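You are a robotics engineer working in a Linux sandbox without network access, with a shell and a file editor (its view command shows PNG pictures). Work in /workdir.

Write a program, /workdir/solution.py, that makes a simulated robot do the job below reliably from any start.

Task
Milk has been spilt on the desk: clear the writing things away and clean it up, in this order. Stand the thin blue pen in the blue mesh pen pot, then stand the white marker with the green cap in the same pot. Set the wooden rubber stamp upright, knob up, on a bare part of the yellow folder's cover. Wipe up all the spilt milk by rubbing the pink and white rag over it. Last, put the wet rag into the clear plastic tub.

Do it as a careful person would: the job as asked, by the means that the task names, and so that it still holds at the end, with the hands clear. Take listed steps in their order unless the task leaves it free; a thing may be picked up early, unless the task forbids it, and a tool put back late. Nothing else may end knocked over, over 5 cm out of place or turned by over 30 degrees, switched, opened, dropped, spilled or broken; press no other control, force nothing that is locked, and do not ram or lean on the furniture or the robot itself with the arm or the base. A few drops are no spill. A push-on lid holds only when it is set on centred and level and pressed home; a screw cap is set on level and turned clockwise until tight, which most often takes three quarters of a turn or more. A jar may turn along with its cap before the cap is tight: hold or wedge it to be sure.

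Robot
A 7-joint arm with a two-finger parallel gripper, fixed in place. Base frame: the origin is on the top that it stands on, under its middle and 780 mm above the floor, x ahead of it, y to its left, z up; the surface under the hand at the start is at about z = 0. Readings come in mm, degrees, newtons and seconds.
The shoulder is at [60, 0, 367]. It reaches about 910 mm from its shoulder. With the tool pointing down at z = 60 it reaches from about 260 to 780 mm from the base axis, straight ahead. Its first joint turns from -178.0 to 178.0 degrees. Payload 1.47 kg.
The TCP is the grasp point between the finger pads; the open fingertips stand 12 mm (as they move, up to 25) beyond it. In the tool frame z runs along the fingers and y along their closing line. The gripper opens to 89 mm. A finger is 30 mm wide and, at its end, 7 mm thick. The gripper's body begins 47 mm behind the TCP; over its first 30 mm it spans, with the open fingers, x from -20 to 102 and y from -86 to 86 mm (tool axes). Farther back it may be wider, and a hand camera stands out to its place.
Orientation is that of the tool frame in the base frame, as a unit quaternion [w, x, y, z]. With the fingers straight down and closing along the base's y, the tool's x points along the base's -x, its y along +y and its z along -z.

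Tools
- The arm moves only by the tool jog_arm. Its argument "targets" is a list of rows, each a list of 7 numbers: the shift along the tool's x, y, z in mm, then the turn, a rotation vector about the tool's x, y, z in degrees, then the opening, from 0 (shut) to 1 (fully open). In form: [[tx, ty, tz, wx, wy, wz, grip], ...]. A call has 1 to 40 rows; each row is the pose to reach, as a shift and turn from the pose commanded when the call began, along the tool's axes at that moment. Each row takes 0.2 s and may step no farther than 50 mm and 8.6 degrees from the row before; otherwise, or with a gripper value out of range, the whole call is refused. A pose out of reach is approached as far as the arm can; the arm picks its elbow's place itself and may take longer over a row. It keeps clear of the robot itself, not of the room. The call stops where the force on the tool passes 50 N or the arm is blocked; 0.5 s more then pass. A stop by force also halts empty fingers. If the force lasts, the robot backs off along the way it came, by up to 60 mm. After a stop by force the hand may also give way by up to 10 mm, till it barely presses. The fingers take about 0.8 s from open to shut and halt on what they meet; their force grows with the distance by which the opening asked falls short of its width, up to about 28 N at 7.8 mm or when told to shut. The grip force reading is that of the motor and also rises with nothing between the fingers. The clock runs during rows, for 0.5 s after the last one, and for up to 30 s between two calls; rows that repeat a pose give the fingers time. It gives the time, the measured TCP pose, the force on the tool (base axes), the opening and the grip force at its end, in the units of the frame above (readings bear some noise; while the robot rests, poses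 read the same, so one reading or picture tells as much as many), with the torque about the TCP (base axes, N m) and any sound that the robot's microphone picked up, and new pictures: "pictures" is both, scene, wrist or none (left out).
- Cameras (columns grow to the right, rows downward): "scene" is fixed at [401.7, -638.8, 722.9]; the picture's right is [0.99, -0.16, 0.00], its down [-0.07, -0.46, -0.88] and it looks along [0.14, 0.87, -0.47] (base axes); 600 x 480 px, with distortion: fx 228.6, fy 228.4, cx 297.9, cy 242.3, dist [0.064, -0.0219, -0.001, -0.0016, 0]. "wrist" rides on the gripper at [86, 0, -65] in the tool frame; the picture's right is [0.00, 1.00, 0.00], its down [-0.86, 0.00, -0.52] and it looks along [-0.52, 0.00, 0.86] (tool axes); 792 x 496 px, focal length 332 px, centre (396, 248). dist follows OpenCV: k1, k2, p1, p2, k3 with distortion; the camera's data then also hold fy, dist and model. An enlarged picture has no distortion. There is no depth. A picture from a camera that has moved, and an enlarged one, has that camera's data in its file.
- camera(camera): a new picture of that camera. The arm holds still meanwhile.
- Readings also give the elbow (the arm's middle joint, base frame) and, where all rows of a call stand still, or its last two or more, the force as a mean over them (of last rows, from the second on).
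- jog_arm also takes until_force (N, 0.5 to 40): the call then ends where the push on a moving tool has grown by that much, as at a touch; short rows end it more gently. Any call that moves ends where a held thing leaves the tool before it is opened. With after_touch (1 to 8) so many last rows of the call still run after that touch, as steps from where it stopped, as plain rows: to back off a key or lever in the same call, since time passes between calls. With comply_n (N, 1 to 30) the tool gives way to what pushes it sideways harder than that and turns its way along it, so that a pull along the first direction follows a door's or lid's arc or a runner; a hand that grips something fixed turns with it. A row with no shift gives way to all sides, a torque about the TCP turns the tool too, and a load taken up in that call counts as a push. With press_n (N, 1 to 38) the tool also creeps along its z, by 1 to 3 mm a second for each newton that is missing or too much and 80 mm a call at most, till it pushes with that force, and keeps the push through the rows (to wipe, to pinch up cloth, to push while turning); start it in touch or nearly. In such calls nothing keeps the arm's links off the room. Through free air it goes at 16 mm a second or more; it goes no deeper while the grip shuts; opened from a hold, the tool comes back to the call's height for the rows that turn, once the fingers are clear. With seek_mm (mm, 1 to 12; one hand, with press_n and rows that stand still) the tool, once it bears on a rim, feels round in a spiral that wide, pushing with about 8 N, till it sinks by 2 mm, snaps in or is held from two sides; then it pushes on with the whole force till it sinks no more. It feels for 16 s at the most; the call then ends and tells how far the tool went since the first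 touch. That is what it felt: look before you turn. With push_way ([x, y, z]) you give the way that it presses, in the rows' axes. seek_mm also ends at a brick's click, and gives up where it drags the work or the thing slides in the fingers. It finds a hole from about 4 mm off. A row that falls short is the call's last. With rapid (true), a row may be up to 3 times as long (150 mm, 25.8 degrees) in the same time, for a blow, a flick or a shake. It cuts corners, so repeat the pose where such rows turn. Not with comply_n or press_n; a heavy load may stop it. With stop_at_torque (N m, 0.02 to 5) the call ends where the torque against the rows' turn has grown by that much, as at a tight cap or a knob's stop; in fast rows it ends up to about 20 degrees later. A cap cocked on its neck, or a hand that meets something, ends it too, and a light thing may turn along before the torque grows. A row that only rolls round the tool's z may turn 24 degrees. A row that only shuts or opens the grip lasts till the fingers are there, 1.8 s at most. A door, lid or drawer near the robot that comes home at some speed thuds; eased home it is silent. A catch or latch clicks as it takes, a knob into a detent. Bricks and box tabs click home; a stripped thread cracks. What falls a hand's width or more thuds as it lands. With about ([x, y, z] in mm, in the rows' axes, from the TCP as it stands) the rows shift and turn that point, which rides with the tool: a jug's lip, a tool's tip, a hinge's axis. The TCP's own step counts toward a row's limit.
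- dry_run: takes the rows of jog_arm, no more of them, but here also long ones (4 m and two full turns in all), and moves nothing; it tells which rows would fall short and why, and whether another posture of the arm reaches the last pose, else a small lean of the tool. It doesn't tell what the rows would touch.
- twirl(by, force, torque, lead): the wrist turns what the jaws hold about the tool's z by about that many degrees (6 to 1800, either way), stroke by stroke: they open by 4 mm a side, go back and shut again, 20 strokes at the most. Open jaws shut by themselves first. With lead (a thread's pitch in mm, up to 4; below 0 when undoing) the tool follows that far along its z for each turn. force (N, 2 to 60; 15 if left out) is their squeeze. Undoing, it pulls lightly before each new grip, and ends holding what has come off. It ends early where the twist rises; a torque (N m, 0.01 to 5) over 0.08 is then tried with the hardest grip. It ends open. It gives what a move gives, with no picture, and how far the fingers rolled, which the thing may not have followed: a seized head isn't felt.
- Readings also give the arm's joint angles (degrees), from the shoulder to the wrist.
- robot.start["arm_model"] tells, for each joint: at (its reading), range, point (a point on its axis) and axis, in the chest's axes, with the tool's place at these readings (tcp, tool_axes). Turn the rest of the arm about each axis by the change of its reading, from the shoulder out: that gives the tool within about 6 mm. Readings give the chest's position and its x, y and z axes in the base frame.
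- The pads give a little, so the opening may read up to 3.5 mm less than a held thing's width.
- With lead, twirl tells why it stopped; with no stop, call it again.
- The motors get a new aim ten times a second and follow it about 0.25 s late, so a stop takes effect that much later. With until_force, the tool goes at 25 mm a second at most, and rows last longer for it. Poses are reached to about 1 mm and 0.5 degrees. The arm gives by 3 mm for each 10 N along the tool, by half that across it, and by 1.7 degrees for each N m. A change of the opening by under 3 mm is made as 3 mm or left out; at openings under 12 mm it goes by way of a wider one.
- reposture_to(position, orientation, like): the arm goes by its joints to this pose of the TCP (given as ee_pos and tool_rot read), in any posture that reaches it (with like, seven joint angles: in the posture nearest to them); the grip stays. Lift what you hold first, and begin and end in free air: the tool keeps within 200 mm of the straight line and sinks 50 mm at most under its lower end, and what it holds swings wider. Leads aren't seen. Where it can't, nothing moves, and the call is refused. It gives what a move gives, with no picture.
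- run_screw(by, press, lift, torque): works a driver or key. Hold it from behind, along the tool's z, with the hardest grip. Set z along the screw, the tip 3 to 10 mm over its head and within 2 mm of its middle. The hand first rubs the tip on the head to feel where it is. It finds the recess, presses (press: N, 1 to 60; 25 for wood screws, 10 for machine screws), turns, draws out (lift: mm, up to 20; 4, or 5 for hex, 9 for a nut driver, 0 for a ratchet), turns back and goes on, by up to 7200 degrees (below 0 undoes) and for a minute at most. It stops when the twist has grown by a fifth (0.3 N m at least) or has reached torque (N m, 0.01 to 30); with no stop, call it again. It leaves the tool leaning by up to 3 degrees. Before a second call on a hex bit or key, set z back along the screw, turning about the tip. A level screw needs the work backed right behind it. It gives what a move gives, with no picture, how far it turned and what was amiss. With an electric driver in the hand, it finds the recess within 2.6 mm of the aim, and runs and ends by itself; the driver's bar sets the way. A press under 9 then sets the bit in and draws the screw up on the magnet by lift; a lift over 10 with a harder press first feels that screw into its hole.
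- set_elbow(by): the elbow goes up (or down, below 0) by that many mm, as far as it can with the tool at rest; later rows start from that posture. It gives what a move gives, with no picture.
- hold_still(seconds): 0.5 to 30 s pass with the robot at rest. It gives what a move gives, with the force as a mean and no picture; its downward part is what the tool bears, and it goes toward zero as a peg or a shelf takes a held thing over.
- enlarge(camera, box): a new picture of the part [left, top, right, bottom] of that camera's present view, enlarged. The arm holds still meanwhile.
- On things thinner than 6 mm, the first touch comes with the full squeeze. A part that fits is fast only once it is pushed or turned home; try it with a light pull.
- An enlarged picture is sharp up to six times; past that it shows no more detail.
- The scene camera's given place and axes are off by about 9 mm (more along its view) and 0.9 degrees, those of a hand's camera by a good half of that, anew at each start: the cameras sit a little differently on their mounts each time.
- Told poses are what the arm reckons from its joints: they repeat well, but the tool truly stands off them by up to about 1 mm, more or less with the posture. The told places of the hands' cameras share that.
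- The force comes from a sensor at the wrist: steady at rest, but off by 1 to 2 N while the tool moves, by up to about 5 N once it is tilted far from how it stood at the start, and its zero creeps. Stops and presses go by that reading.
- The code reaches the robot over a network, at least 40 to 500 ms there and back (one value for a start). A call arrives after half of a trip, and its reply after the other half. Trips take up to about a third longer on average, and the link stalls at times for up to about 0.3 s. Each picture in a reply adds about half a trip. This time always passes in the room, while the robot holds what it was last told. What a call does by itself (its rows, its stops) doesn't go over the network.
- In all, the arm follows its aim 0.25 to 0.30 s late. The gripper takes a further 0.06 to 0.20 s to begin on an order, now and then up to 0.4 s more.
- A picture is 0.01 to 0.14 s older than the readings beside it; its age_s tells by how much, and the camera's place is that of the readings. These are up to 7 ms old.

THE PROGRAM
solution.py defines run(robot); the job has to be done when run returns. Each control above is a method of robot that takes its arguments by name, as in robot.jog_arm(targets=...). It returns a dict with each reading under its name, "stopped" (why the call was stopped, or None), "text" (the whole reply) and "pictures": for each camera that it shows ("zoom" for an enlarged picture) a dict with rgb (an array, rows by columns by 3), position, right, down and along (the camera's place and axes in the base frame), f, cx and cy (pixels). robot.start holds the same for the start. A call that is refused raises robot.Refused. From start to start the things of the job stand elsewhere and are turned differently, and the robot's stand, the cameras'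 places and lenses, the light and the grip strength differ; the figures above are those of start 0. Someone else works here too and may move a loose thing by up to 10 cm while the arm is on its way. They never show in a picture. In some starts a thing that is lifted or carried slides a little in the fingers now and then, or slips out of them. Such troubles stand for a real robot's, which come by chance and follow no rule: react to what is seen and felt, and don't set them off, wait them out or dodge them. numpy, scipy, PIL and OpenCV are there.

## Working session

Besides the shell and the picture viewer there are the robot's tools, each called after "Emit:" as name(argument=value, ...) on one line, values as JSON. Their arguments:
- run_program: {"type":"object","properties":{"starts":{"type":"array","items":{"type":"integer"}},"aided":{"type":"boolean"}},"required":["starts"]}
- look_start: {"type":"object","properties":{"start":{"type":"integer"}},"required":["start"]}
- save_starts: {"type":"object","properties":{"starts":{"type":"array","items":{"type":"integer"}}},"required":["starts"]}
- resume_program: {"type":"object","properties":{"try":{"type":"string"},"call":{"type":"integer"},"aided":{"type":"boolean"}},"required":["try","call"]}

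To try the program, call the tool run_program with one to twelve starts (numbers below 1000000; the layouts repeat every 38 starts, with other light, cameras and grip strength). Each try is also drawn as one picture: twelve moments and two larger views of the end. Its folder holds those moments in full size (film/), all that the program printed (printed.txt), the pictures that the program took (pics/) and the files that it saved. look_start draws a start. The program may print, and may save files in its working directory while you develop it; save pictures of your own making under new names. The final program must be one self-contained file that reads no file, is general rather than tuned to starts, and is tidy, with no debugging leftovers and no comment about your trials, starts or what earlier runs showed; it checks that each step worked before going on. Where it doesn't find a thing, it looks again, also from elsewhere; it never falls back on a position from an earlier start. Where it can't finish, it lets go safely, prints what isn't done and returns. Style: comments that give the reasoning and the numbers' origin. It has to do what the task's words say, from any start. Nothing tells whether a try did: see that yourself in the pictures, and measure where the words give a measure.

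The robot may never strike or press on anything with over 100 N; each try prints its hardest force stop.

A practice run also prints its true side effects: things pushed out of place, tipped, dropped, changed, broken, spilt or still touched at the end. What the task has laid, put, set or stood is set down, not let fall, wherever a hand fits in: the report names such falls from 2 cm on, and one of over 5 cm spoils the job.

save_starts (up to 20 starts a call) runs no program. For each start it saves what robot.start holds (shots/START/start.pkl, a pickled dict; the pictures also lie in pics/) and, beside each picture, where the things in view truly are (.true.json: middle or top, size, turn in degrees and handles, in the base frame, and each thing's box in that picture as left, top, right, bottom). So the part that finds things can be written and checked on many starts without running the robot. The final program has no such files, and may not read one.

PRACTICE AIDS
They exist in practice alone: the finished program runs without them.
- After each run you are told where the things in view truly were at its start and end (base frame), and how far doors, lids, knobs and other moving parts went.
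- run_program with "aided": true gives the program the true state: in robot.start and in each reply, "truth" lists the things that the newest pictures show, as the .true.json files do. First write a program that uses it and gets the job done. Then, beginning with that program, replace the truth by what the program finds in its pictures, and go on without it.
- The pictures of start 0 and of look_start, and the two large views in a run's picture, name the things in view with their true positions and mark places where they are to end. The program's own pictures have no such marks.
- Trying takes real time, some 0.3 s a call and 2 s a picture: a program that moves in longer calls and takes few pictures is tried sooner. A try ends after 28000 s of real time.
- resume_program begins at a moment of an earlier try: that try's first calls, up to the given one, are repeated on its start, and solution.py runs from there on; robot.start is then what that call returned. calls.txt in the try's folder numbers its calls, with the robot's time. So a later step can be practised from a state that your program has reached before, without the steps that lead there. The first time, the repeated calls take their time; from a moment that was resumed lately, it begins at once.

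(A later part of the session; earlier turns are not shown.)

```bash
cd /workdir && wc -l src/* && cat src/p6*
```

```text
   411 src/p1_geometry.py
   221 src/p2_arm.py
   255 src/p3_view.py
   317 src/p4_find.py
   307 src/p5_scene.py
   294 src/p6_plan.py
   217 src/p7_eyes.py
   358 src/p8_job.py
    67 src/p9_run.py
  2447 total


# ----------------------------------------------------------------------------------
# Candidate poses. Each function gives tool poses with their costs; the arm's reach is
# weighed afterwards. Called again after a fresh look, it lists them in the same order.
# All places to put something down are asked for alike: (scene, thing, grip, opening).
# ----------------------------------------------------------------------------------

Candidates = namedtuple("Candidates", "poses cost")
Plan = namedtuple("Plan", "cost index pose joints")
HOVER = 55.0      # the hand comes down to a grip from this far above it
WIPING_ROOM = 11.0      # kept between other things and the wiping arm,
BUNCH = 22.0            # or the bunched rag of this radius round the tips


def plans(scene, candidates, rise, near, swing=170):
    """The candidates that the arm can come straight down to from `rise` above, best first.

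    What has once barred the hand's way may not show in the pictures. So poses cost more as
    far as they are like a barred one: within a pot's width, and from the same side.
    """
    poses, costs = candidates
    for barred in scene.barred:
        costs = costs + 6 * ramp(length(poses.pos - barred.pos), 80, 20) \
            * ramp(angle_between(poses.rot[:, :, 2], barred.rot[:, 2]), 90, 20)
    options = rank(costs, [shifted(poses, rise * UP), poses], scene.solids(), near, swing)
    return [Plan(cost, index, pick(poses, index), joints) for cost, index, joints in options]


def with_clearance(poses, cost, solids, opening, wanted=14.0):
    """Adds the cost of the hand's clearance, for the poses that aren't ruled out already."""
    cost, open_ = cost.astype(float), np.isfinite(cost)
    cost[open_] += tightness(hand_gap(solids, pick(poses, open_), opening), wanted)
    return Candidates(poses, cost)


def with_room_to_shut(poses, cost, solids, opening):
    """The same for a grip, where nothing else may come between the fingers either."""
    swept = np.vstack([finger_spheres(width) for width in np.arange(0.0, opening, 10)])
    cost = np.where(gap_at(solids, poses, swept) < 0, np.inf, cost)
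    return with_clearance(poses, cost, solids, opening)


def leaning(azimuth, tilt):
    """Directions that lean from straight down toward the azimuth."""
    tilt = np.radians(tilt)[:, None]
    return np.sin(tilt) * heading(azimuth) - np.cos(tilt) * UP


def viewpoints(eyes, target, tops):
    """Tool poses with the camera at the eyes, on the target, and the picture's top as given."""
    aim = unit(target - eyes)
    rot = frame(aim, np.cross(aim, tops)) @ frame(CAMERA_AIM, np.array([0, 1.0, 0])).T
    return Pose(eyes - rot @ CAMERA_PLACE, rot)


def viewpoints_past(target):
    """Eyes round a point, and tool poses that aim past it, so that no hanging rag hides it."""
    azimuth, tilt, past = combinations(np.arange(0.0, 360, 15), [34.0, 42.0], [60, -60])
    eyes, aims = target - 410 * leaning(azimuth, tilt), leaning(azimuth + past, tilt - 15)
    return eyes, viewpoints(eyes, eyes + aims, heading(azimuth + past))


def grips_across(part, pose, ground, opening, depth):
    """Grips across a part's axis, with the fingers slanting toward the end that is to go down."""
    axis = pose.rot[:, 2]
    hold, slant, roll, flip = combinations(range(len(part.holds)), part.slants,
                                           np.arange(0.0, 360, 5), [1, -1])
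    place, cost = np.array(part.holds, float)[hold].T
    point, down = pose.pos + np.outer(place, axis), -np.outer(np.sign(place), axis)
    across = turn(axis, roll) @ unit(np.cross(UP, axis) + [0, 1e-3, 0])
    inward = np.cross(across, down)
    angle = np.radians(slant)[:, None]
    rot = frame(np.cos(angle) * down + np.sin(angle) * inward, flip[:, None] * across)

    # A thin thing is taken with the pads' lower corners, a thick one with their middles.
    shut = 2 * part.radius
    on_pad = np.outer(-np.clip(rot[:, 2, 0] / 0.4, -1, 1), [max(15 - part.radius, 0), 0, 0]) \
        + [0, 0, fingertip(shut) - min(depth, 1.6 * part.radius)]
    pos = point - apply(rot, on_pad)
    sunk = ground - pos[:, 2] + np.maximum(tip_drop(rot, opening), tip_drop(rot, shut))
    pos -= inward * (np.maximum(sunk, 0) / np.maximum(-inward[:, 2], 0.2))[:, None]
    # How far the pads reach past the axis: with too little, the thing is squeezed out.
    corners = pos[:, None] + tip_corners(shut) @ rot.mT
    bite = dot(corners - point[:, None], inward[:, None]).max((1, 2))

    cost = cost + ((slant - part.best_slant) / 25) ** 2 + tightness(bite, 4.6, 1.2)
    cost[(rot[:, 2, 2] > -0.3) | (np.abs(across[:, 2]) > 0.45)] = np.inf
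    return Pose(pos, rot), cost


def grips(scene, thing, opening, squeeze=False):
    """All grips that there is room for; a stamp on its side can also be moved by its block.

    To squeeze in, the fingers take hold with their very ends and may brush the light tub aside.
    """
    pose, ground, depth = scene.poses[thing], scene.ground(thing), 7 if squeeze else 12
    poses, cost = grips_across(thing, pose, ground, opening, depth)
    if thing is STAMP:
        more, dearer = grips_across(Block, compose(pose, Block.place), ground, opening, depth)
        dearer[np.abs(more.rot[:, :, 1] @ pose.rot[:, 2]) < 0.99] = np.inf
        poses, cost = joined([poses, more]), np.concatenate([cost, dearer])
    solids = scene.solids(thing, *([FOLDER] if ground > 6 else []))
    cost = with_room_to_shut(poses, cost, solids, opening - 10 * squeeze)
    if squeeze and TUB in scene.poses:
        tub = TUB.solid(scene.poses[TUB])
        solids = scene.solids(thing, TUB, FOLDER) + [lambda p: tub(p) + BRUSH]
    return with_clearance(poses, cost, solids, opening)


def put_downs(scene, thing, grip, goals, cost, rise, opening):
    """Tool poses that lower a held thing straight down to the goals without touching anything."""
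    solids = scene.solids(thing, FOLDER)
    clearance = np.min([gap_at(solids, shifted(goals, share * rise * UP), thing.spheres)
                        for share in (0, 0.2, 0.4, 0.6, 0.8)], 0)
    poses = compose(goals, invert(grip))
    cost = np.where(poses.rot[:, 2, 2] < 0.1, cost + tightness(clearance, 16, -3), np.inf)
    return with_clearance(poses, cost, scene.solids(thing), opening)


def into_pot(scene, stick, grip, opening):
    """The stick's free end goes to the pot's floor; it leans a little toward where it may rest."""
    offsets = np.vstack([[0, 0, 0], 11 * circle(8), 21 * circle(12)])
    foot, azimuth, tilt, spin = combinations(range(len(offsets)), np.arange(0.0, 360, 45),
                                             [5.0, 12.0, 19.0], np.arange(0.0, 360, 20))
    upward = -leaning(azimuth + 180, tilt)
    free_end = math.copysign(1, grip.rot[:, 2] @ (grip.pos - [0, 0, fingertip(0)]))
    goals = Pose(scene.poses[POT].pos + offsets[foot] + POT.floor * UP + stick.half * upward,
                 frame(-free_end * upward, heading(spin)))
    # Leaning on the near rim, it leaves room for the next; its head should not overhang the spill.
    to_milk = unit(scene.chart.points[scene.milk].mean(0) - scene.poses[POT].pos)
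    cost = 0.08 * np.abs(11 - dot(offsets[foot], heading(azimuth))[:, 0]) \
        + 0.7 * np.maximum(heading(azimuth) @ to_milk, 0)
    return put_downs(scene, stick, grip, goals, cost, stick.rise, opening)


def aside(scene, thing, grip, opening):
    """A thing lies or stands on the freest part of the desk, with both fingers equally low.

    A stamp that can't be stood as it is held is laid for a more slanting grip. That puts the
    wrist 200 mm out beyond its knob; the arm is nimblest with the wrist 420 mm from its base.
    """
    spots, room = scene.free_spots(scene.milk)
    spots = spots[np.argsort(-room)[:24:4]]
    lying = yaws(30)[:, None] @ turn([0, 1, 0], 90.0) @ turn(UP, thing.rolls)
    goals, cost = spread(spots + thing.radius * UP, lying.reshape(-1, 3, 3)), 0
    if thing is STAMP:
        goals = shifted(goals, -thing.knob * goals.rot[:, :, 2])
        goals = joined([goals, spread(spots, yaws(30))])
        wrists = level(goals.pos + (thing.knob + 200) * goals.rot[:, :, 2])
        cost = (goals.rot[:, 2, 2] < 0.5) * (15 + np.abs(length(wrists) - 420) / 30)
    tools = goals.rot @ grip.rot.T
    cost = cost + 10 * np.abs(tools[:, 2, 1]) + 3 * (1 + tools[:, 2, 2])
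    return put_downs(scene, thing, grip, goals, cost, thing.rise, opening)


def onto_cover(scene, stamp, grip, opening):
    """The stamp stands square on the sloping cover, well within the bare part at any turn.

    The low end is preferred: it rests on the desk, while the high end rests on the keyboard.
    """
    spots = scene.on_cover(scene.chart.points[::5, ::5].reshape(-1, 3))
    margin = scene.bare_room(spots) - length(stamp.half[:2])
    spots, margin = spots[margin > 8], margin[margin > 8]
    goals = spread(spots, scene.poses[FOLDER].rot @ yaws(20))
    cost = np.repeat(tightness(margin, 28) + spots[:, 2] - spots[:, 2].min(), 18)
    return put_downs(scene, stamp, grip, goals, cost, stamp.rise, opening)


def upright_hands(toward, tilts):
    """Orientations with a level closing line, leaning any way; and a cost for leaning much."""
    azimuth, tilt, flip = combinations(toward + np.arange(0.0, 360, 20), tilts, [1, -1])
    return frame(leaning(azimuth, tilt), flip[:, None] * heading(azimuth + 90)), (tilt / 35) ** 2


def at_tips(points, rots):
    """Tool poses whose shut fingertips are at the points, the lowest corner at their height."""
    pos = points - fingertip(0) * level(rots[..., 2])
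    return Pose(pos + tip_drop(rots, 0.0)[..., None] * UP, np.broadcast_to(rots, pos.shape + (3,)))


def pinches(scene, opening):
    """Pinches near the rag's middle, so that it hangs short. The tips stay 2 mm off the desk."""
    middle = scene.chart.points[scene.rag].mean(0)
    spots = middle + np.vstack([[0, 0, 0], 15 * circle(6), 30 * circle(8)])
    rots, tilting = upright_hands(bearing(middle), [5.0, 20.0, 30.0, 40.0, 50.0])
    spot, rot = combinations(range(len(spots)), range(len(rots)))
    depth = lookup(scene.chart.depth(scene.rag).astype(np.float32), scene.chart.cell(spots))
    cost = (length(spots - middle)[spot] / 18) ** 2 + tightness(depth, 25, 8)[spot] + tilting[rot]
    poses = at_tips(spots[spot] + 2 * UP, rots[rot])
    return with_room_to_shut(poses, cost, scene.solids(), opening)


def zigzag(points, angle):
    """Strokes at the angle that cover the points. They lie 22 mm apart: a finger is 30 wide."""
    axes = turn(UP, angle)
    along, across = (points @ axes)[:, :2].T
    path = []
    for number, y in enumerate(np.linspace(across.min() + 5, across.max() - 5,
                                           2 + int(np.ptp(across) / 22))):
        xs = along[np.abs(across - y) < 11]
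        if len(xs):
            stroke = np.linspace(xs.min(), xs.max(), 2 + int(np.ptp(xs) / 22))[::(-1) ** number]
            path += [(x, y, 0) for x in stroke]
    return np.array(path) @ axes.T


def broom(points, pivot, closing):
    """Tool poses with the shut tips just over the points, and the fingers pointing from a pivot."""
    return at_tips(points + 2 * UP, frame(points - pivot, closing))


class Sweep:
    """A way to hold the hand for wiping, and the posture at the hub, from which all is checked."""

    def __init__(self, scene, hub, pivot, closing, joints):
        self.scene, self.hub, self.joints = scene, hub, joints
        self.poses = functools.partial(broom, pivot=pivot, closing=closing)

    def safe(self, ways):
        """For ways out from the hub: whether hand and arm get to each step, and their postures."""
        solids, postures = self.scene.solids(), tracked(self.joints, ways)
        tips = ways.pos + fingertip(0) * ways.rot[..., 2]
        clearance = np.min([hand_gap(solids, ways, 0.0), link_gap(solids, postures, ways, 35),
                            gap(solids, tips[..., None, :], BUNCH)], 0)
        return np.minimum.accumulate(clearance) >= WIPING_ROOM, postures

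    def outward(self, points):
        return self.hub + (points - self.hub) * np.linspace(0, 1, 16)[:, None, None]

    def drawn_in(self, points):
        """The points, moved toward the hub as far as it takes to be safe."""
        ways = self.outward(points)
        steps = np.maximum(self.safe(self.poses(ways))[0].sum(0) - 1, 0)
        return ways[steps, np.arange(len(steps))]

    def strokes(self, area, angle):
        """A zigzag over the area that begins and ends at the hub."""
        return np.vstack([self.hub, self.drawn_in(zigzag(area, angle)), self.hub])

    def landing(self, wet):
        """A dry spot where the rag comes down, to be rubbed into the milk and not laid on it.

        Gives that spot and the posture over it, or None.
        """
        spots, room = self.scene.free_spots(wet)
        cost = tightness(room, 75) + length(spots - self.hub) / 100
        spots = spots[np.argsort(cost)[:150]]
        glide = self.poses(self.outward(spots))
        lift = glide.pos[-1] + np.linspace(0, RAG.rise, 8)[:, None, None] * UP
        safe, postures = self.safe(Pose(np.vstack([glide.pos, lift]),
                                        np.vstack([glide.rot, glide.rot[[-1] * 8]])))
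        first = safe[-1].argmax()
        return (spots[first], postures[-1, first]) if safe[-1, first] else None


def best_sweep(scene, area, wet, near):
    """The sweep that gets nearest to all points of the area and has a landing; or None.

    The fingers point away from a pivot 380 mm behind their tips, like a broom. So they lean
    outward only where the reach asks for it, and the low wrist hardly moves past the pot.
    """
    spots, room = scene.free_spots(None)      # the hub is a roomy spot near the area's middle
    hub = spots[np.argmin(length(spots - area.mean(0)) + 4 * np.maximum(55 - room, 0))]
    azimuth, tilt, closing = combinations(np.arange(0.0, 360, 20), [6.0, 14.0, 22.0, 30.0, 38.0],
                                          np.arange(0.0, 360, 30))
    pivots, closings = hub - 380 * leaning(azimuth, tilt), heading(closing)
    samples = area[np.random.default_rng(0).permutation(len(area))[:24]]
    stations = broom(np.vstack([hub, samples])[:, None], pivots, closings)
    crowding = tightness(hand_gap(scene.solids(), stations, 0.0), 2 * WIPING_ROOM, WIPING_ROOM)
    cost = crowding[0] + np.minimum(crowding, 40).mean(0) + (tilt / 35) ** 2
    options = rank(cost, list(map(Pose, *stations)), scene.solids(), near,
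                   forfeit=40, shortlist=100)[:40]
    sweeps = [Sweep(scene, hub, pivots[i], closings[i], joints) for _, i, joints in options]
    # The ranking lets the elbow swing freely; followed out from the hub, the arm may fall short.
    short = [option.cost + 0.5 * length(sweep.drawn_in(samples) - samples).mean()
             for option, sweep in zip(options, sweeps)]
    return next((sweeps[i] for i in np.argsort(short) if sweeps[i].landing(wet)), None)


def into_tub(scene, rag, grip, opening):
    """The tips end 30 mm over the tub's floor, on the folded rag, which is widest along their x."""
    tub = scene.poses[TUB]
    rots, cost = upright_hands(bearing(tub.rot[:, 0]), [1.0, 12.0, 24.0, 36.0])
    cost = cost + 8 * (rots[:, :, 1] @ tub.rot[:, 0]) ** 2
    return with_clearance(at_tips(tub.pos + 30 * UP, rots), cost, scene.solids(), opening, 8)


def rag_aside(scene, rag, grip, opening):
    """The same over the freest part of the desk."""
    spots, room = scene.free_spots(scene.milk)
    rots, cost = upright_hands(0.0, [1.0, 12.0, 24.0, 36.0])
    poses = at_tips(spots[room.argmax()] + 30 * UP, rots)
    return with_clearance(poses, cost, scene.solids(), opening)
```

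```bash
cd /workdir && cat src/p8*
```

```text
# ----------------------------------------------------------------------------------
# The job
# ----------------------------------------------------------------------------------

def by_block(grip):
    """Whether the held thing's axis runs along the closing line."""
    return abs(grip.rot[1, 2]) > 0.9


class Job:
    def __init__(self, robot):
        self.robot, self.arm = robot, Arm(robot)
        self.eyes = Eyes(robot, self.arm)
        self.stale = True       # whether the desk has to be surveyed before going on
        self.held = None        # the thing in the fingers, and its pose in tool axes
        self.grip = None
        self.misfits = 0        # how often it has failed to touch down since it was taken
        self.missed = {}        # where each thing has last been missed
        self.rubbed = np.False_     # where the rag has been over the desk both ways
        self.rubs, self.wiped = 0, False

    @property
    def scene(self):
        return self.eyes.scene

    def review(self, point, with_hand=True):
        """Glances for whatever has been moved meanwhile, and returns the views.

        The fixed camera often shows what the fingers hide. If a survey has put a thing that
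        seemed gone back at the same place, the survey is believed from then on.
        """
        scene, close = self.scene, [self.eyes.snap()] if with_hand else []
        fixed = self.eyes.watched(point)
        for thing, pose in list(scene.poses.items()):
            believed = thing in self.missed and length(self.missed[thing] - pose.pos) < 4
            if believed or thing in scene.lost or not scene.has_moved(thing, close, fixed):
                continue
            if not (thing is POT and scene.follow_pot(close + fixed, fixed)):
                self.missed[thing] = pose.pos
                raise Trouble(f"the {thing.name} is no longer where it was")
        return close + fixed

    def need(self, *things):
        for thing in things:
            if thing in self.scene.lost:
                if self.eyes.misses > 2:      # the load may be what hides it
                    self.set_aside()
                raise Trouble(f"the {thing.name} is nowhere to be seen")
        if self.scene.milk is None:
            raise Trouble("no spilt milk is to be seen")

    def barred(self, pose, words):
        """Notes a pose that the hand has failed to get to, and gives the trouble to raise."""
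        self.scene.barred.append(pose)
        return Trouble(words)

    # Holding

    def hold(self, thing, grip):
        """Notes what is held. Shutting has drawn its axis into the plane between the pads."""
        if not by_block(grip):
            grip = Pose(grip.pos * [1, 0, 1], frame(grip.rot[:, 2] * [1, 0, 1], grip.rot[:, 1]))
        self.held, self.grip, self.arm.load = thing, grip, carried(grip, thing.spheres)

    def still_holds(self):
        """The pads give up to 3.5 mm, and a clip or a slanting hold adds a few."""
        return self.held.radius < self.arm.width < 2 * self.held.radius + 14

    def check_held(self):
        if not self.still_holds():
            raise Trouble(f"the {self.held.name} isn't in the fingers")

    def let_go(self, opening):
        self.arm.set_jaws(opening)
        self.held, self.misfits, self.arm.load, self.arm.limp = None, 0, NO_LOAD, False

    def measure_grip(self, views):
        """Sees whether the held thing has swung about the closing line, or slid in the pads."""
        thing, tool, grip = self.held, self.arm.pose, self.grip
        if thing is RAG or by_block(grip):
            return
        views = [view.showing_load() for view in views]
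        self.scene.prepare(thing, views)
        axis = grip.rot[:, 2]
        place = ((fingertip(0) - 8) * UP - grip.pos) @ axis
        pinched = grip.pos + place * axis

        def doubt(poses):
            """One view lacks depth. The axis stays in the pads, near its old slant or plumb."""
            local = compose(invert(tool), poses)
            seen_from_thing = apply(local.rot.mT, pinched - local.pos)
            hanging = angle_between(poses.rot[..., 2], math.copysign(1, place) * UP)
            change = np.abs(seen_from_thing[:, 2] - place) \
                + np.minimum(angle_between(local.rot[..., 2], axis), hanging)
            return 0.004 * change + 0.005 * length(level(seen_from_thing)) ** 2

        reach = 24 if thing is STAMP else 60
        swing, along = combinations(np.arange(-100.0, 101, 2), np.arange(-reach, reach + 1, 4))
        turns = turn([0, 1, 0], swing)
        starts = Pose(pinched + apply(turns, np.outer(along - place, axis)), turns @ grip.rot)
        found = fit(thing, compose(tool, starts), views,
                    freedoms([[2], [0.7], [2]] * tool.rot.T, [2 * tool.rot[:, 1]]), doubt=doubt)
        # It has to beat the unchanged grip clearly, given the cameras' remaining error of 2 mm.
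        now, errors = compose(tool, grip), np.stack(combinations(*[[-2, 0, 2]] * 3), -1)
        unchanged = score(thing, spread(now.pos + errors, now.rot[None]), views).max()
        if found.score > max(unchanged + 0.13, thing.sure - 0.15):
            self.hold(thing, compose(invert(tool), found.pose))

    # Pen, marker and stamp

    def choose_grip(self, thing, destination):
        """The grip that is best for both taking the thing and putting it down; and its opening.

        From a tight spot it may first have to be laid aside, by whatever grip there is room for.
        That detour costs more than the poorest hold (15), so it is only made where it has to be.
        """
        scene, least, choice, detour = self.scene, np.inf, None, 20
        for margin, narrowness in ((22, 0.0), (13, 1.5)):
            opening = 2 * thing.radius + margin
            options = plans(scene, grips(scene, thing, opening), HOVER, self.arm.joints)
            for number, plan in enumerate(options[:12]):
                if number >= 3 and least < detour:
                    break
                grip = compose(invert(plan.pose), scene.poses[thing])
                for put_down, cost in ((destination, narrowness), (aside, narrowness + detour)):
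                    ends = plans(scene, put_down(scene, thing, grip, opening), thing.rise,
                                 plan.joints, 90)
                    cost += plan.cost + 0.5 * ends[0].cost if ends else np.inf
                    if cost < least:
                        least, choice = cost, (plan, opening)
                    if ends:
                        break
            if least < 5:
                break
        if choice is None:
            raise Trouble(f"the {thing.name} can't be reached")
        return choice

    def still_good(self, plan, candidates):
        """The plan's pose as a fresh look has it; None if that is blocked now or far off."""
        if plan.index >= len(candidates.cost):
            return None
        pose = pick(candidates.poses, plan.index)
        same = length(pose.pos - plan.pose.pos) < 20 and np.trace(pose.rot.T @ plan.pose.rot) > 2.93
        return pose if same and candidates.cost[plan.index] < plan.cost + 3 else None

    def check_way(self, thing, pose, opening):
        """Looks whether the hand still fits at a grip, and gives the views."""
        views = self.review(pose.pos)
        if hand_gap(self.scene.solids(thing, FOLDER), pose, opening) < 0:
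            raise Trouble(f"something has come into the way of the {thing.name}")
        return views

    def reach_for(self, thing, plan, opening):
        """Brings the hand to just over a grip, and gives the views of its last look.

        Something may be put in the way at any time. So the hand first stops above all loose
        things (the pen stands 145 mm high in the pot), looks, and feels its way down from there.
        Close beside its stand the robot won't come straight down, so there it keeps farther out.
        """
        arm, pose = self.arm, plan.pose
        if gap(STAND, pose.pos[None], 0) < 45:
            plan = plan._replace(pose=shifted(pose, 20 * unit(level(pose.pos))))
        arm.set_jaws(opening)
        if not arm.come_over(plan, HOVER, 185, self.scene.solids()):
            raise self.barred(pose, f"there is no way to the {thing.name}")
        self.check_way(thing, pose, opening)
        arm.go(shifted(plan.pose, HOVER * UP), until_force=5)
        return self.check_way(thing, pose, opening)

    def take(self, thing, destination):
        arm, scene = self.arm, self.scene
        plan, opening = self.choose_grip(thing, destination)
        pose = plan.pose
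        self.reach_for(thing, plan, opening)
        lies_low = pose.pos[2] - tip_drop(pose.rot, opening) < scene.ground(thing) + 1.5
        if arm.touch_down(pose, 3 if lies_low else 0) > 5:
            raise self.barred(pose, f"the fingers met something over the {thing.name}")
        arm.set_jaws(0)
        scene.earlier.pop(thing, None)
        self.hold(thing, compose(invert(arm.pose), scene.poses.pop(thing)))
        self.check_held()
        gripped = arm.pose
        arm.go(*arm.way_up(HOVER), speed=90)
        self.check_held()
        try:
            views = self.review(arm.pose.pos)
        except Trouble:      # what is out of its place may be caught in the fingers as well
            arm.touch_down(gripped, 0)
            self.release(None, opening, HOVER)
            raise
        self.measure_grip(views)

    def bring_over(self, destination, target, opening):
        """Carries the held thing over its place, and gives the pose to sink to."""
        arm, scene, thing = self.arm, self.scene, self.held
        for _ in range(6):
            options = plans(scene, destination(scene, thing, self.grip, opening), thing.rise,
                            arm.joints, 90)
            if not options:
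                if target is not None:      # to be taken up again by another grip
                    self.set_aside()
                raise Trouble(f"the {thing.name} can't be put down as it was held")
            plan = self.eyes.in_plain_view(options, thing.rise)
            if not arm.carry(plan, thing.rise, scene.solids()):
                scene.barred.append(plan.pose)
                continue
            self.check_held()
            self.measure_grip(self.review(plan.pose.pos))
            pose = self.still_good(plan, destination(scene, thing, self.grip, opening))
            if pose is not None:
                arm.go(shifted(pose, thing.rise * UP))
                return pose
        raise Trouble(f"the {thing.name} can't be brought over its place")

    def release(self, target, opening, rise):
        """Lets go and draws back, once the fixed camera shows that the target is still there."""
        arm, scene = self.arm, self.scene
        self.check_held()
        if target is not None:      # the hand's camera is too close now to make it out
            aimed_at = scene.poses[target].pos
            self.review(aimed_at, with_hand=False)
            if length(scene.poses[target].pos - aimed_at) > 15:
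                raise Trouble(f"the {target.name} has moved away")
        if self.held is not RAG:
            scene.poses[self.held] = compose(arm.pose, self.grip)
        self.let_go(opening)
        arm.go(shifted(arm.pose, rise * UP), speed=65)
        arm.set_jaws(FULL_OPENING)

    def put(self, destination, target):
        """Sets the held thing down. If that fails twice, it may sit otherwise than is believed."""
        thing, opening = self.held, 2 * self.held.radius + 20
        if self.misfits >= 2:
            self.set_aside()
            raise Trouble(f"the {thing.name} has to be taken anew")
        pose = self.bring_over(destination, target, opening)
        if not self.arm.set_down(pose):
            self.misfits += 1
            raise self.barred(pose, f"the {thing.name} doesn't touch down where it should")
        self.release(target, opening, 70)

    def place(self, thing, destination, target, arrived):
        """Takes a thing to its place, unless it is there already, and looks whether it stays."""
        scene = self.scene
        if self.held is None:
            if arrived(thing):
                return
            self.take(thing, destination)
        self.put(destination, target)
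        views = self.eyes.look_at(at_height(scene.poses[thing].pos, 60))
        seen = [each for each in RIGID
                if each in (target, thing) and views and scene.search(each, views)]
        if thing not in seen or not arrived(thing):
            raise Trouble(f"the {thing.name} isn't seen where it belongs")

    def stand_pen(self):
        self.need(PEN, POT)
        self.place(PEN, into_pot, POT, self.scene.in_pot)

    def stand_marker(self):
        self.need(MARKER, POT)
        self.place(MARKER, into_pot, POT, self.scene.in_pot)

    def set_stamp(self):
        self.need(STAMP)
        self.place(STAMP, onto_cover, FOLDER, self.scene.on_bare_cover)

    # Rag and milk

    def check_rag(self, views):
        if self.scene.rag_has_moved(views):
            raise Trouble("the rag is no longer where it was")

    def pinch_rag(self):
        """Gathers a fold between the fingers and lifts the rag until it hangs free."""
        arm, scene, opening = self.arm, self.scene, 70.0
        if scene.rag is None:
            raise Trouble("the rag is nowhere to be seen")
        options = plans(scene, pinches(scene, opening), HOVER, arm.joints)
        if not options:
            raise Trouble("the rag can't be reached")
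        pose = options[0].pose
        self.check_rag(self.reach_for(RAG, options[0], opening))
        arm.follow(pose, until_force=12)
        self.check_rag(self.review(pose.pos))
        arm.set_jaws(0)
        self.held, arm.load, arm.limp = RAG, RAG.spheres, True
        self.check_held()
        arm.go(shifted(arm.pose, RAG.rise * UP), speed=90)
        self.check_held()

    def lay_rag(self, destination, target=None):
        """Lowers the hanging rag slowly, so that it folds up under the fingers."""
        pose = self.bring_over(destination, target, 40.0)
        self.arm.go(shifted(pose, 60 * UP), speed=50)
        self.arm.follow(pose, until_force=6)
        self.release(target, 40.0, 110)

    def rub(self, wet):
        """Lands the rag beside the wet and rubs two zigzags that cross; tells if it found a way."""
        arm, scene, chart = self.arm, self.scene, self.scene.chart
        if self.held is None:
            self.pinch_rag()
        area = chart.points[chart.grown(wet, 10)]
        sweep = best_sweep(scene, area, wet, arm.joints)
        if sweep is None:
            return False
        landing, joints = sweep.landing(wet)
        if not arm.travel(joints, scene.solids()):
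            raise Trouble("there is no way to the spill")
        self.check_held()
        self.review(sweep.hub)
        now = sweep.landing(wet)
        if now is None or length(now[0] - landing) > 1:
            raise Trouble("something has come into the way of the rag")
        arm.go(shifted(sweep.poses(landing), 38 * UP), speed=60)
        arm.touch_down(shifted(sweep.poses(landing), 2 * UP), 3)
        self.rubs, crossed = self.rubs + 1, True
        for angle in bearing(sweep.hub) + np.array([0, 90]):
            self.check_held()
            self.review(sweep.hub)
            path = sweep.strokes(area, angle)
            arm.wipe(sweep.poses(path), scene.solids())
            crossed = crossed & chart.swept(path, 18)      # the rag cleans about 25 mm to each side
        # Whether its fringe has cleaned what the fingers can't get to is left to the eye.
        self.rubbed = self.rubbed | (crossed if (crossed & wet).sum() > 0.2 * wet.sum() else wet)
        arm.go(shifted(arm.pose, RAG.rise * UP), speed=90)
        self.check_held()
        return True

    def wipe_milk(self):
        """A thin film hardly shows: all of the spill is rubbed, and then whatever still shows."""
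        self.need()
        scene = self.scene
        while not self.wiped:
            seen = self.eyes.look_for_milk()
            scene.milk = scene.milk | seen
            wet = seen | scene.chart.opened(scene.milk & ~self.rubbed, 3)
            if wet.any() and self.rubs < 10 and self.rub(wet):
                continue
            if seen.any() or not self.rubs:
                raise Trouble("there is milk that the rag doesn't get to")
            self.wiped = True

    def stow_rag(self):
        self.need(TUB)
        scene = self.scene
        if self.held is None:
            if scene.rag_in_tub(scene.survey):
                return
            self.pinch_rag()
        self.lay_rag(into_tub, TUB)
        views = self.eyes.look_at(scene.poses[TUB].pos + 30 * UP)
        if not (views and scene.search(TUB, views) and scene.rag_in_tub(views)):
            raise Trouble("the rag isn't seen in the tub")
```

```bash
cd /workdir && cat src/p9* src/p7*
```

```text
    # Mending what went wrong

    def recover(self):
        """Gets the hand up and clear, with whatever it truly holds, ready for a fresh survey."""
        arm = self.arm
        self.stale = True
        for _ in range(2):      # the load may also slip out on the way up
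            if self.held is not None and not self.still_holds():
                self.let_go(max(arm.width + 15, 25))
            # From 290 mm on, even a pen that hangs by its end clears what stands in the pot.
            rise = (220 if self.held is None else 290) - arm.pose.pos[2]
            if rise > 5:
                arm.follow(*arm.way_up(rise), speed=90)
        if self.held is None:
            arm.set_jaws(FULL_OPENING)

    def persist(self, step, attempts=10):
        """Tries a step until it has been seen to work; tells whether it did.

        A picture that shows too little can upset the arithmetic; that calls for a new look too.
        """
        for _ in range(attempts):
            try:
                if self.stale:
                    self.eyes.survey(self.held)
                    self.stale = False
                step()
                return True
            except (Trouble, self.robot.Refused, ValueError, LookupError, cv2.error) as trouble:
                print(f"Trying again: {trouble}")
                self.recover()
        return False

    def set_aside(self):
        """Empties the hand onto the free desk, which it feels for: the load may have shifted."""
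        if self.held is RAG:
            self.lay_rag(rag_aside)
        elif self.held is not None:
            opening = 2 * self.held.radius + 20
            self.arm.touch_down(self.bring_over(aside, None, opening), 35)
            self.release(None, opening, 70)

    def give_up(self):
        """Leaves the hand empty and clear. A wet rag is best left in the tub."""
        if self.held is RAG and self.rubs:
            self.persist(self.stow_rag, 2)
        if self.held is not None:
            self.persist(self.set_aside, 3)


def run(robot):
    job = Job(robot)
    steps = [("stand the pen in the pot", job.stand_pen),
             ("stand the marker in the pot", job.stand_marker),
             ("set the stamp on the folder", job.set_stamp),
             ("wipe up the milk", job.wipe_milk),
             ("put the rag into the tub", job.stow_rag)]
    # The second round begins with a fresh survey, and acts only where something no longer holds.
    for _ in range(2):
        job.stale = True
        for number, (_, step) in enumerate(steps):
            if not job.persist(step):
                job.give_up()
                print("Not done: " + "; ".join(words for words, _ in steps[number:]))
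                return
    print("The job is done.")


# ----------------------------------------------------------------------------------
# Looking
# ----------------------------------------------------------------------------------

# Eye, target and the picture's top for a survey, from the robot's base along the folder's
# sides. Together they show each part of the desk from three sides or more.
SURVEY = [((560, 130, 560), (600, 170, 0), 20), ((690, 70, 430), (760, 70, 0), 0),
          ((585, -170, 400), (600, -60, 0), 90), ((540, 60, 400), (510, 10, 0), 0),
          ((480, -130, 400), (330, -35, 0), 0), ((460, 60, 390), (250, -5, 0), 0)]


class Eyes:
    """Takes pictures with both cameras, and keeps the scene up to date by them."""

    def __init__(self, robot, arm):
        self.robot, self.arm = robot, arm
        self.fixed = robot.camera(camera="scene")["pictures"]["scene"]
        self.errors = dict.fromkeys(("wrist", "scene"), (np.zeros(6), np.zeros(2)))
        self.calibrated = set()
        self.scene = None
        self.misses = 0      # how many surveys in a row have failed to show everything

    def solids(self):
        if self.scene is None:      # until the desk is known, stay above the screen's height
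            return STAND + [lambda p: p[..., 2] - 310]
        return self.scene.solids()

    def view(self, picture, camera):
        arm, tool, load = self.arm, self.arm.pose, []
        robot = finger_outlines(tool, arm.width)
        if camera == "scene":
            robot += arm_outlines(tool, arm.joints)
        if arm.limp:      # once it is bunched up, it also stands out along the fingers
            tips = tool.pos + fingertip(0) * tool.rot[:, 2]
            load = [tips + np.vstack([RAG.hull, -RAG.hull @ tool.rot.T])]
        elif len(arm.load):
            load = [outline_round(carried(tool, arm.load) + [0, 0, 0, 3])]
        view = View(picture, robot, load)
        view.correct(*self.errors[camera])
        return view

    def snap(self):
        return self.view(self.robot.camera(camera="wrist")["pictures"]["wrist"], "wrist")

    def watch(self, point, width):
        """The fixed camera's enlarged view of so many mm round a point, or of the nearest part."""
        whole = View(self.fixed)
        local = (point - whole.place) @ whole.axes
        slope = local[:2] / max(local[2], 150)
        distortion = 1 + self.fixed["dist"][0] * min(slope @ slope, 1)
        middle = whole.middle + whole.focal * slope * distortion
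        size = np.array(whole.rgb.shape[1::-1], float)
        half = size / 2 * np.clip(whole.focal * width / max(local[2], 150) / size[0], 1 / 6, 0.9)
        middle = np.clip(middle, half + 1, size - half - 1)
        box = np.round([*(middle - half), *(middle + half)]).astype(int).tolist()
        return self.view(self.robot.enlarge(camera="scene", box=box)["pictures"]["zoom"], "scene")

    def watched(self, point, width=460):
        """A list with that view, provided that the fixed camera has been set right."""
        return [self.watch(point, width)] if "scene" in self.calibrated else []

    def blocking(self, plan, rise):
        """How far (0 to 1) the arm hides what is under the hand from the fixed camera."""
        sight = [rod(np.array(self.fixed["position"]), plan.pose.pos * [1, 1, 0.4], 0)]
        tool, links = forward([plan.joints])
        return np.mean([ramp(min(gap(sight, links - drop, LINK_RADII),
                                 gap_at(sight, shifted(tool, -drop), BODY_SPHERES)), 35, -15)
                        for drop in (0, rise * UP)])

    def in_plain_view(self, options, rise):
        """The best of the plans, counting it against them if they block the fixed camera."""
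        return min(options[:300], key=lambda plan: plan.cost + 4 * self.blocking(plan, rise))

    def look(self, poses, cost):
        """A list with the view from the best of these poses; empty if none can be reached."""
        arm, solids = self.arm, self.solids()
        cost = cost + tightness(arm.clearance(poses, solids), 40, 15)
        for option in rank(cost, [poses], solids, arm.joints)[:3]:
            if arm.travel(option.joints, solids):
                return [self.snap()]
        return []

    def look_from(self, eye, target, top):
        """Looks from about there; the eye may give way outward or upward, the picture may turn."""
        out, up, roll = combinations([0, 50], [0, 50], [0, -15, 15, -30, 30, -60, 60])
        eyes = eye + np.outer(out, unit(level(eye))) + np.outer(up, UP)
        return self.look(viewpoints(eyes, target, heading(top + roll)),
                         (out + up) / 30 + (roll / 17) ** 2)

    def look_at(self, target):
        """Three close views of a point, from places at least 120 mm apart; steep, if it may be."""
        if self.arm.limp:
            eyes, poses = viewpoints_past(target)
        else:
            azimuth, tilt, top = combinations(np.arange(0.0, 360, 30), [10.0, 22.0, 34.0],
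                                              np.arange(0.0, 360, 30))
            eyes = target - 290 * leaning(azimuth, tilt)
            poses = viewpoints(eyes, target, heading(top))
        cost, views = ((angle_between(eyes - target, UP) - 20) / 16) ** 2, []
        for _ in range(3):
            views += self.look(poses, cost)
            for view in views[-1:]:
                cost = np.where(length(eyes - view.place) < 120, np.inf, cost)
        return views

    def look_for_milk(self):
        """Where milk shows in views from three sides."""
        scene, views = self.scene, []
        points = scene.chart.points[scene.chart.grown(scene.milk, 25)][::25]
        target = points.mean(0)
        eyes, poses = viewpoints_past(target)
        hidden = ~np.array([scene.in_sight(eye, points) for eye in eyes])
        cost = 15 * hidden.mean(1)
        for _ in range(2):
            views += self.look(poses, cost)
            for view in views[-1:]:
                cost = cost + 30 * (hidden & ~scene.in_sight(view.place, points)).mean(1)
                cost[length(eyes - view.place) < 130] = np.inf
        return scene.milk_seen(views + self.watched(target, 400))

    def find_folder(self):
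        """Looks ahead, then to either side, from high up, until the whole folder has been seen."""
        here, plane = self.arm.pose, Pose(25 * UP, np.eye(3))      # the cover's mean height
        self.arm.go(Pose(at_height(here.pos, max(here.pos[2], 450)), here.rot))
        for azimuth in (0.0, 50.0, -50.0):
            out = heading(azimuth)
            views = self.look_from(480 * out + 620 * UP, 540 * out, azimuth)
            yellow = yellow_area(views, plane) if views else []
            if len(yellow) > 200 and folder_outline(views, plane) is None:
                toward = bearing(yellow.mean(0))
                views += self.look_from(470 * heading(toward - 15) + 600 * UP,
                                        600 * heading(toward), toward)
            folder = folder_outline(views, plane) if views else None
            if folder is not None:
                return folder
        raise Trouble("the yellow folder is nowhere to be seen")

    def survey(self, held):
        """Looks the whole desk over and finds everything on it anew.

        After each survey that has missed something, all the viewpoints shift another way.
        """
        self.scene = scene = self.scene or Scene(self.find_folder())
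        axes, views, fixed = scene.room.rot, [], []
        shift = 60 * heading(110.0 * self.misses) * (self.misses > 0)
        self.misses += 1      # until the end shows otherwise
        for number, (eye, target, top) in enumerate(SURVEY):
            views += self.look_from(axes @ (eye + shift), axes @ target, bearing(axes[:, 0]) + top)
            if number % 2:
                fixed.append(self.watch(axes @ [540, 20, 0], 800))
        if len(views) < 3:
            raise Trouble("the desk can't be looked over")
        self.calibrate(views, fixed, Chart(axes @ [520, 0, 0], 480, 1.5))
        scene.survey, scene.first_survey = views, scene.first_survey or views
        stamped = STAMP in scene.poses and scene.inside_cover(scene.poses[STAMP].pos) > 0
        if not stamped or scene.cover_has_moved(views):      # the stamp would hide part of it
            scene.map_cover(views)
        if scene.milk is None:
            scene.map_top(views)
            scene.map_milk(views)
        if held is not RAG:
            scene.map_rag(views)
        scene.lost = [thing for thing in RIGID if thing is not held and not self.locate(thing)]
        scene.earlier = {thing: fixed for thing in RIGID if thing is not held}
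        if not scene.lost and scene.milk is not None and scene.rag is not None:
            self.misses = 0

    def calibrate(self, views, fixed, chart):
        """The wrist camera is set right by its own views, the fixed one by the wrist camera's."""
        if "wrist" not in self.calibrated:
            mount, agreeing = calibrate(views, itertools.combinations(views, 2), chart, [5, 0.5])
            cast = colour_cast(views, self.scene.poses[FOLDER])
            self.set_right("wrist", views, mount, cast, agreeing)
        if "scene" not in self.calibrated:
            pairs = list(itertools.product(fixed, views))
            for _ in range(2):      # it starts far off, and finds more matches the second time
                mount, agreeing = calibrate(fixed, pairs, chart, [10, 0.9])
            spots = chart.points[::8, ::8].reshape(-1, 3)
            cloth = spots[overlay(views, "cloth", spots) > 0.9]
            self.set_right("scene", fixed, mount, cast_between(fixed, views, cloth), agreeing)

    def set_right(self, camera, views, mount, cast, agreeing):
        self.errors[camera] = mount, cast
        for view in views:
            view.correct(mount, cast)
        if agreeing > 100:      # good views give several hundred
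            self.calibrated.add(camera)

    def locate(self, thing):
        """Seeks a thing in the survey, and from close by if its fit is weak; tells if it is found.

        One that isn't found may only be hidden, so its earlier place is still kept clear.
        """
        scene = self.scene
        earlier = scene.poses.get(thing)
        if scene.in_pot(thing):      # it stays there unless it shows elsewhere; another may hide it
            if scene.search(thing, scene.survey) and scene.in_pot(thing):
                scene.note(thing, earlier)      # from so far off, its lean is easily misjudged
            return True
        for _ in range(2):
            best = scene.best_fit(thing, scene.survey)
            if best.pose is None:
                break
            scene.note(thing, best.pose)
            if best.score > thing.sure + 0.1:
                return True
            closer = self.look_at(at_height(best.pose.pos, 30))
            scene.survey += closer
            if closer and scene.search(thing, closer):
                return True
            if earlier is None:
                del scene.poses[thing]
            else:
                scene.note(thing, earlier)
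        return False
```

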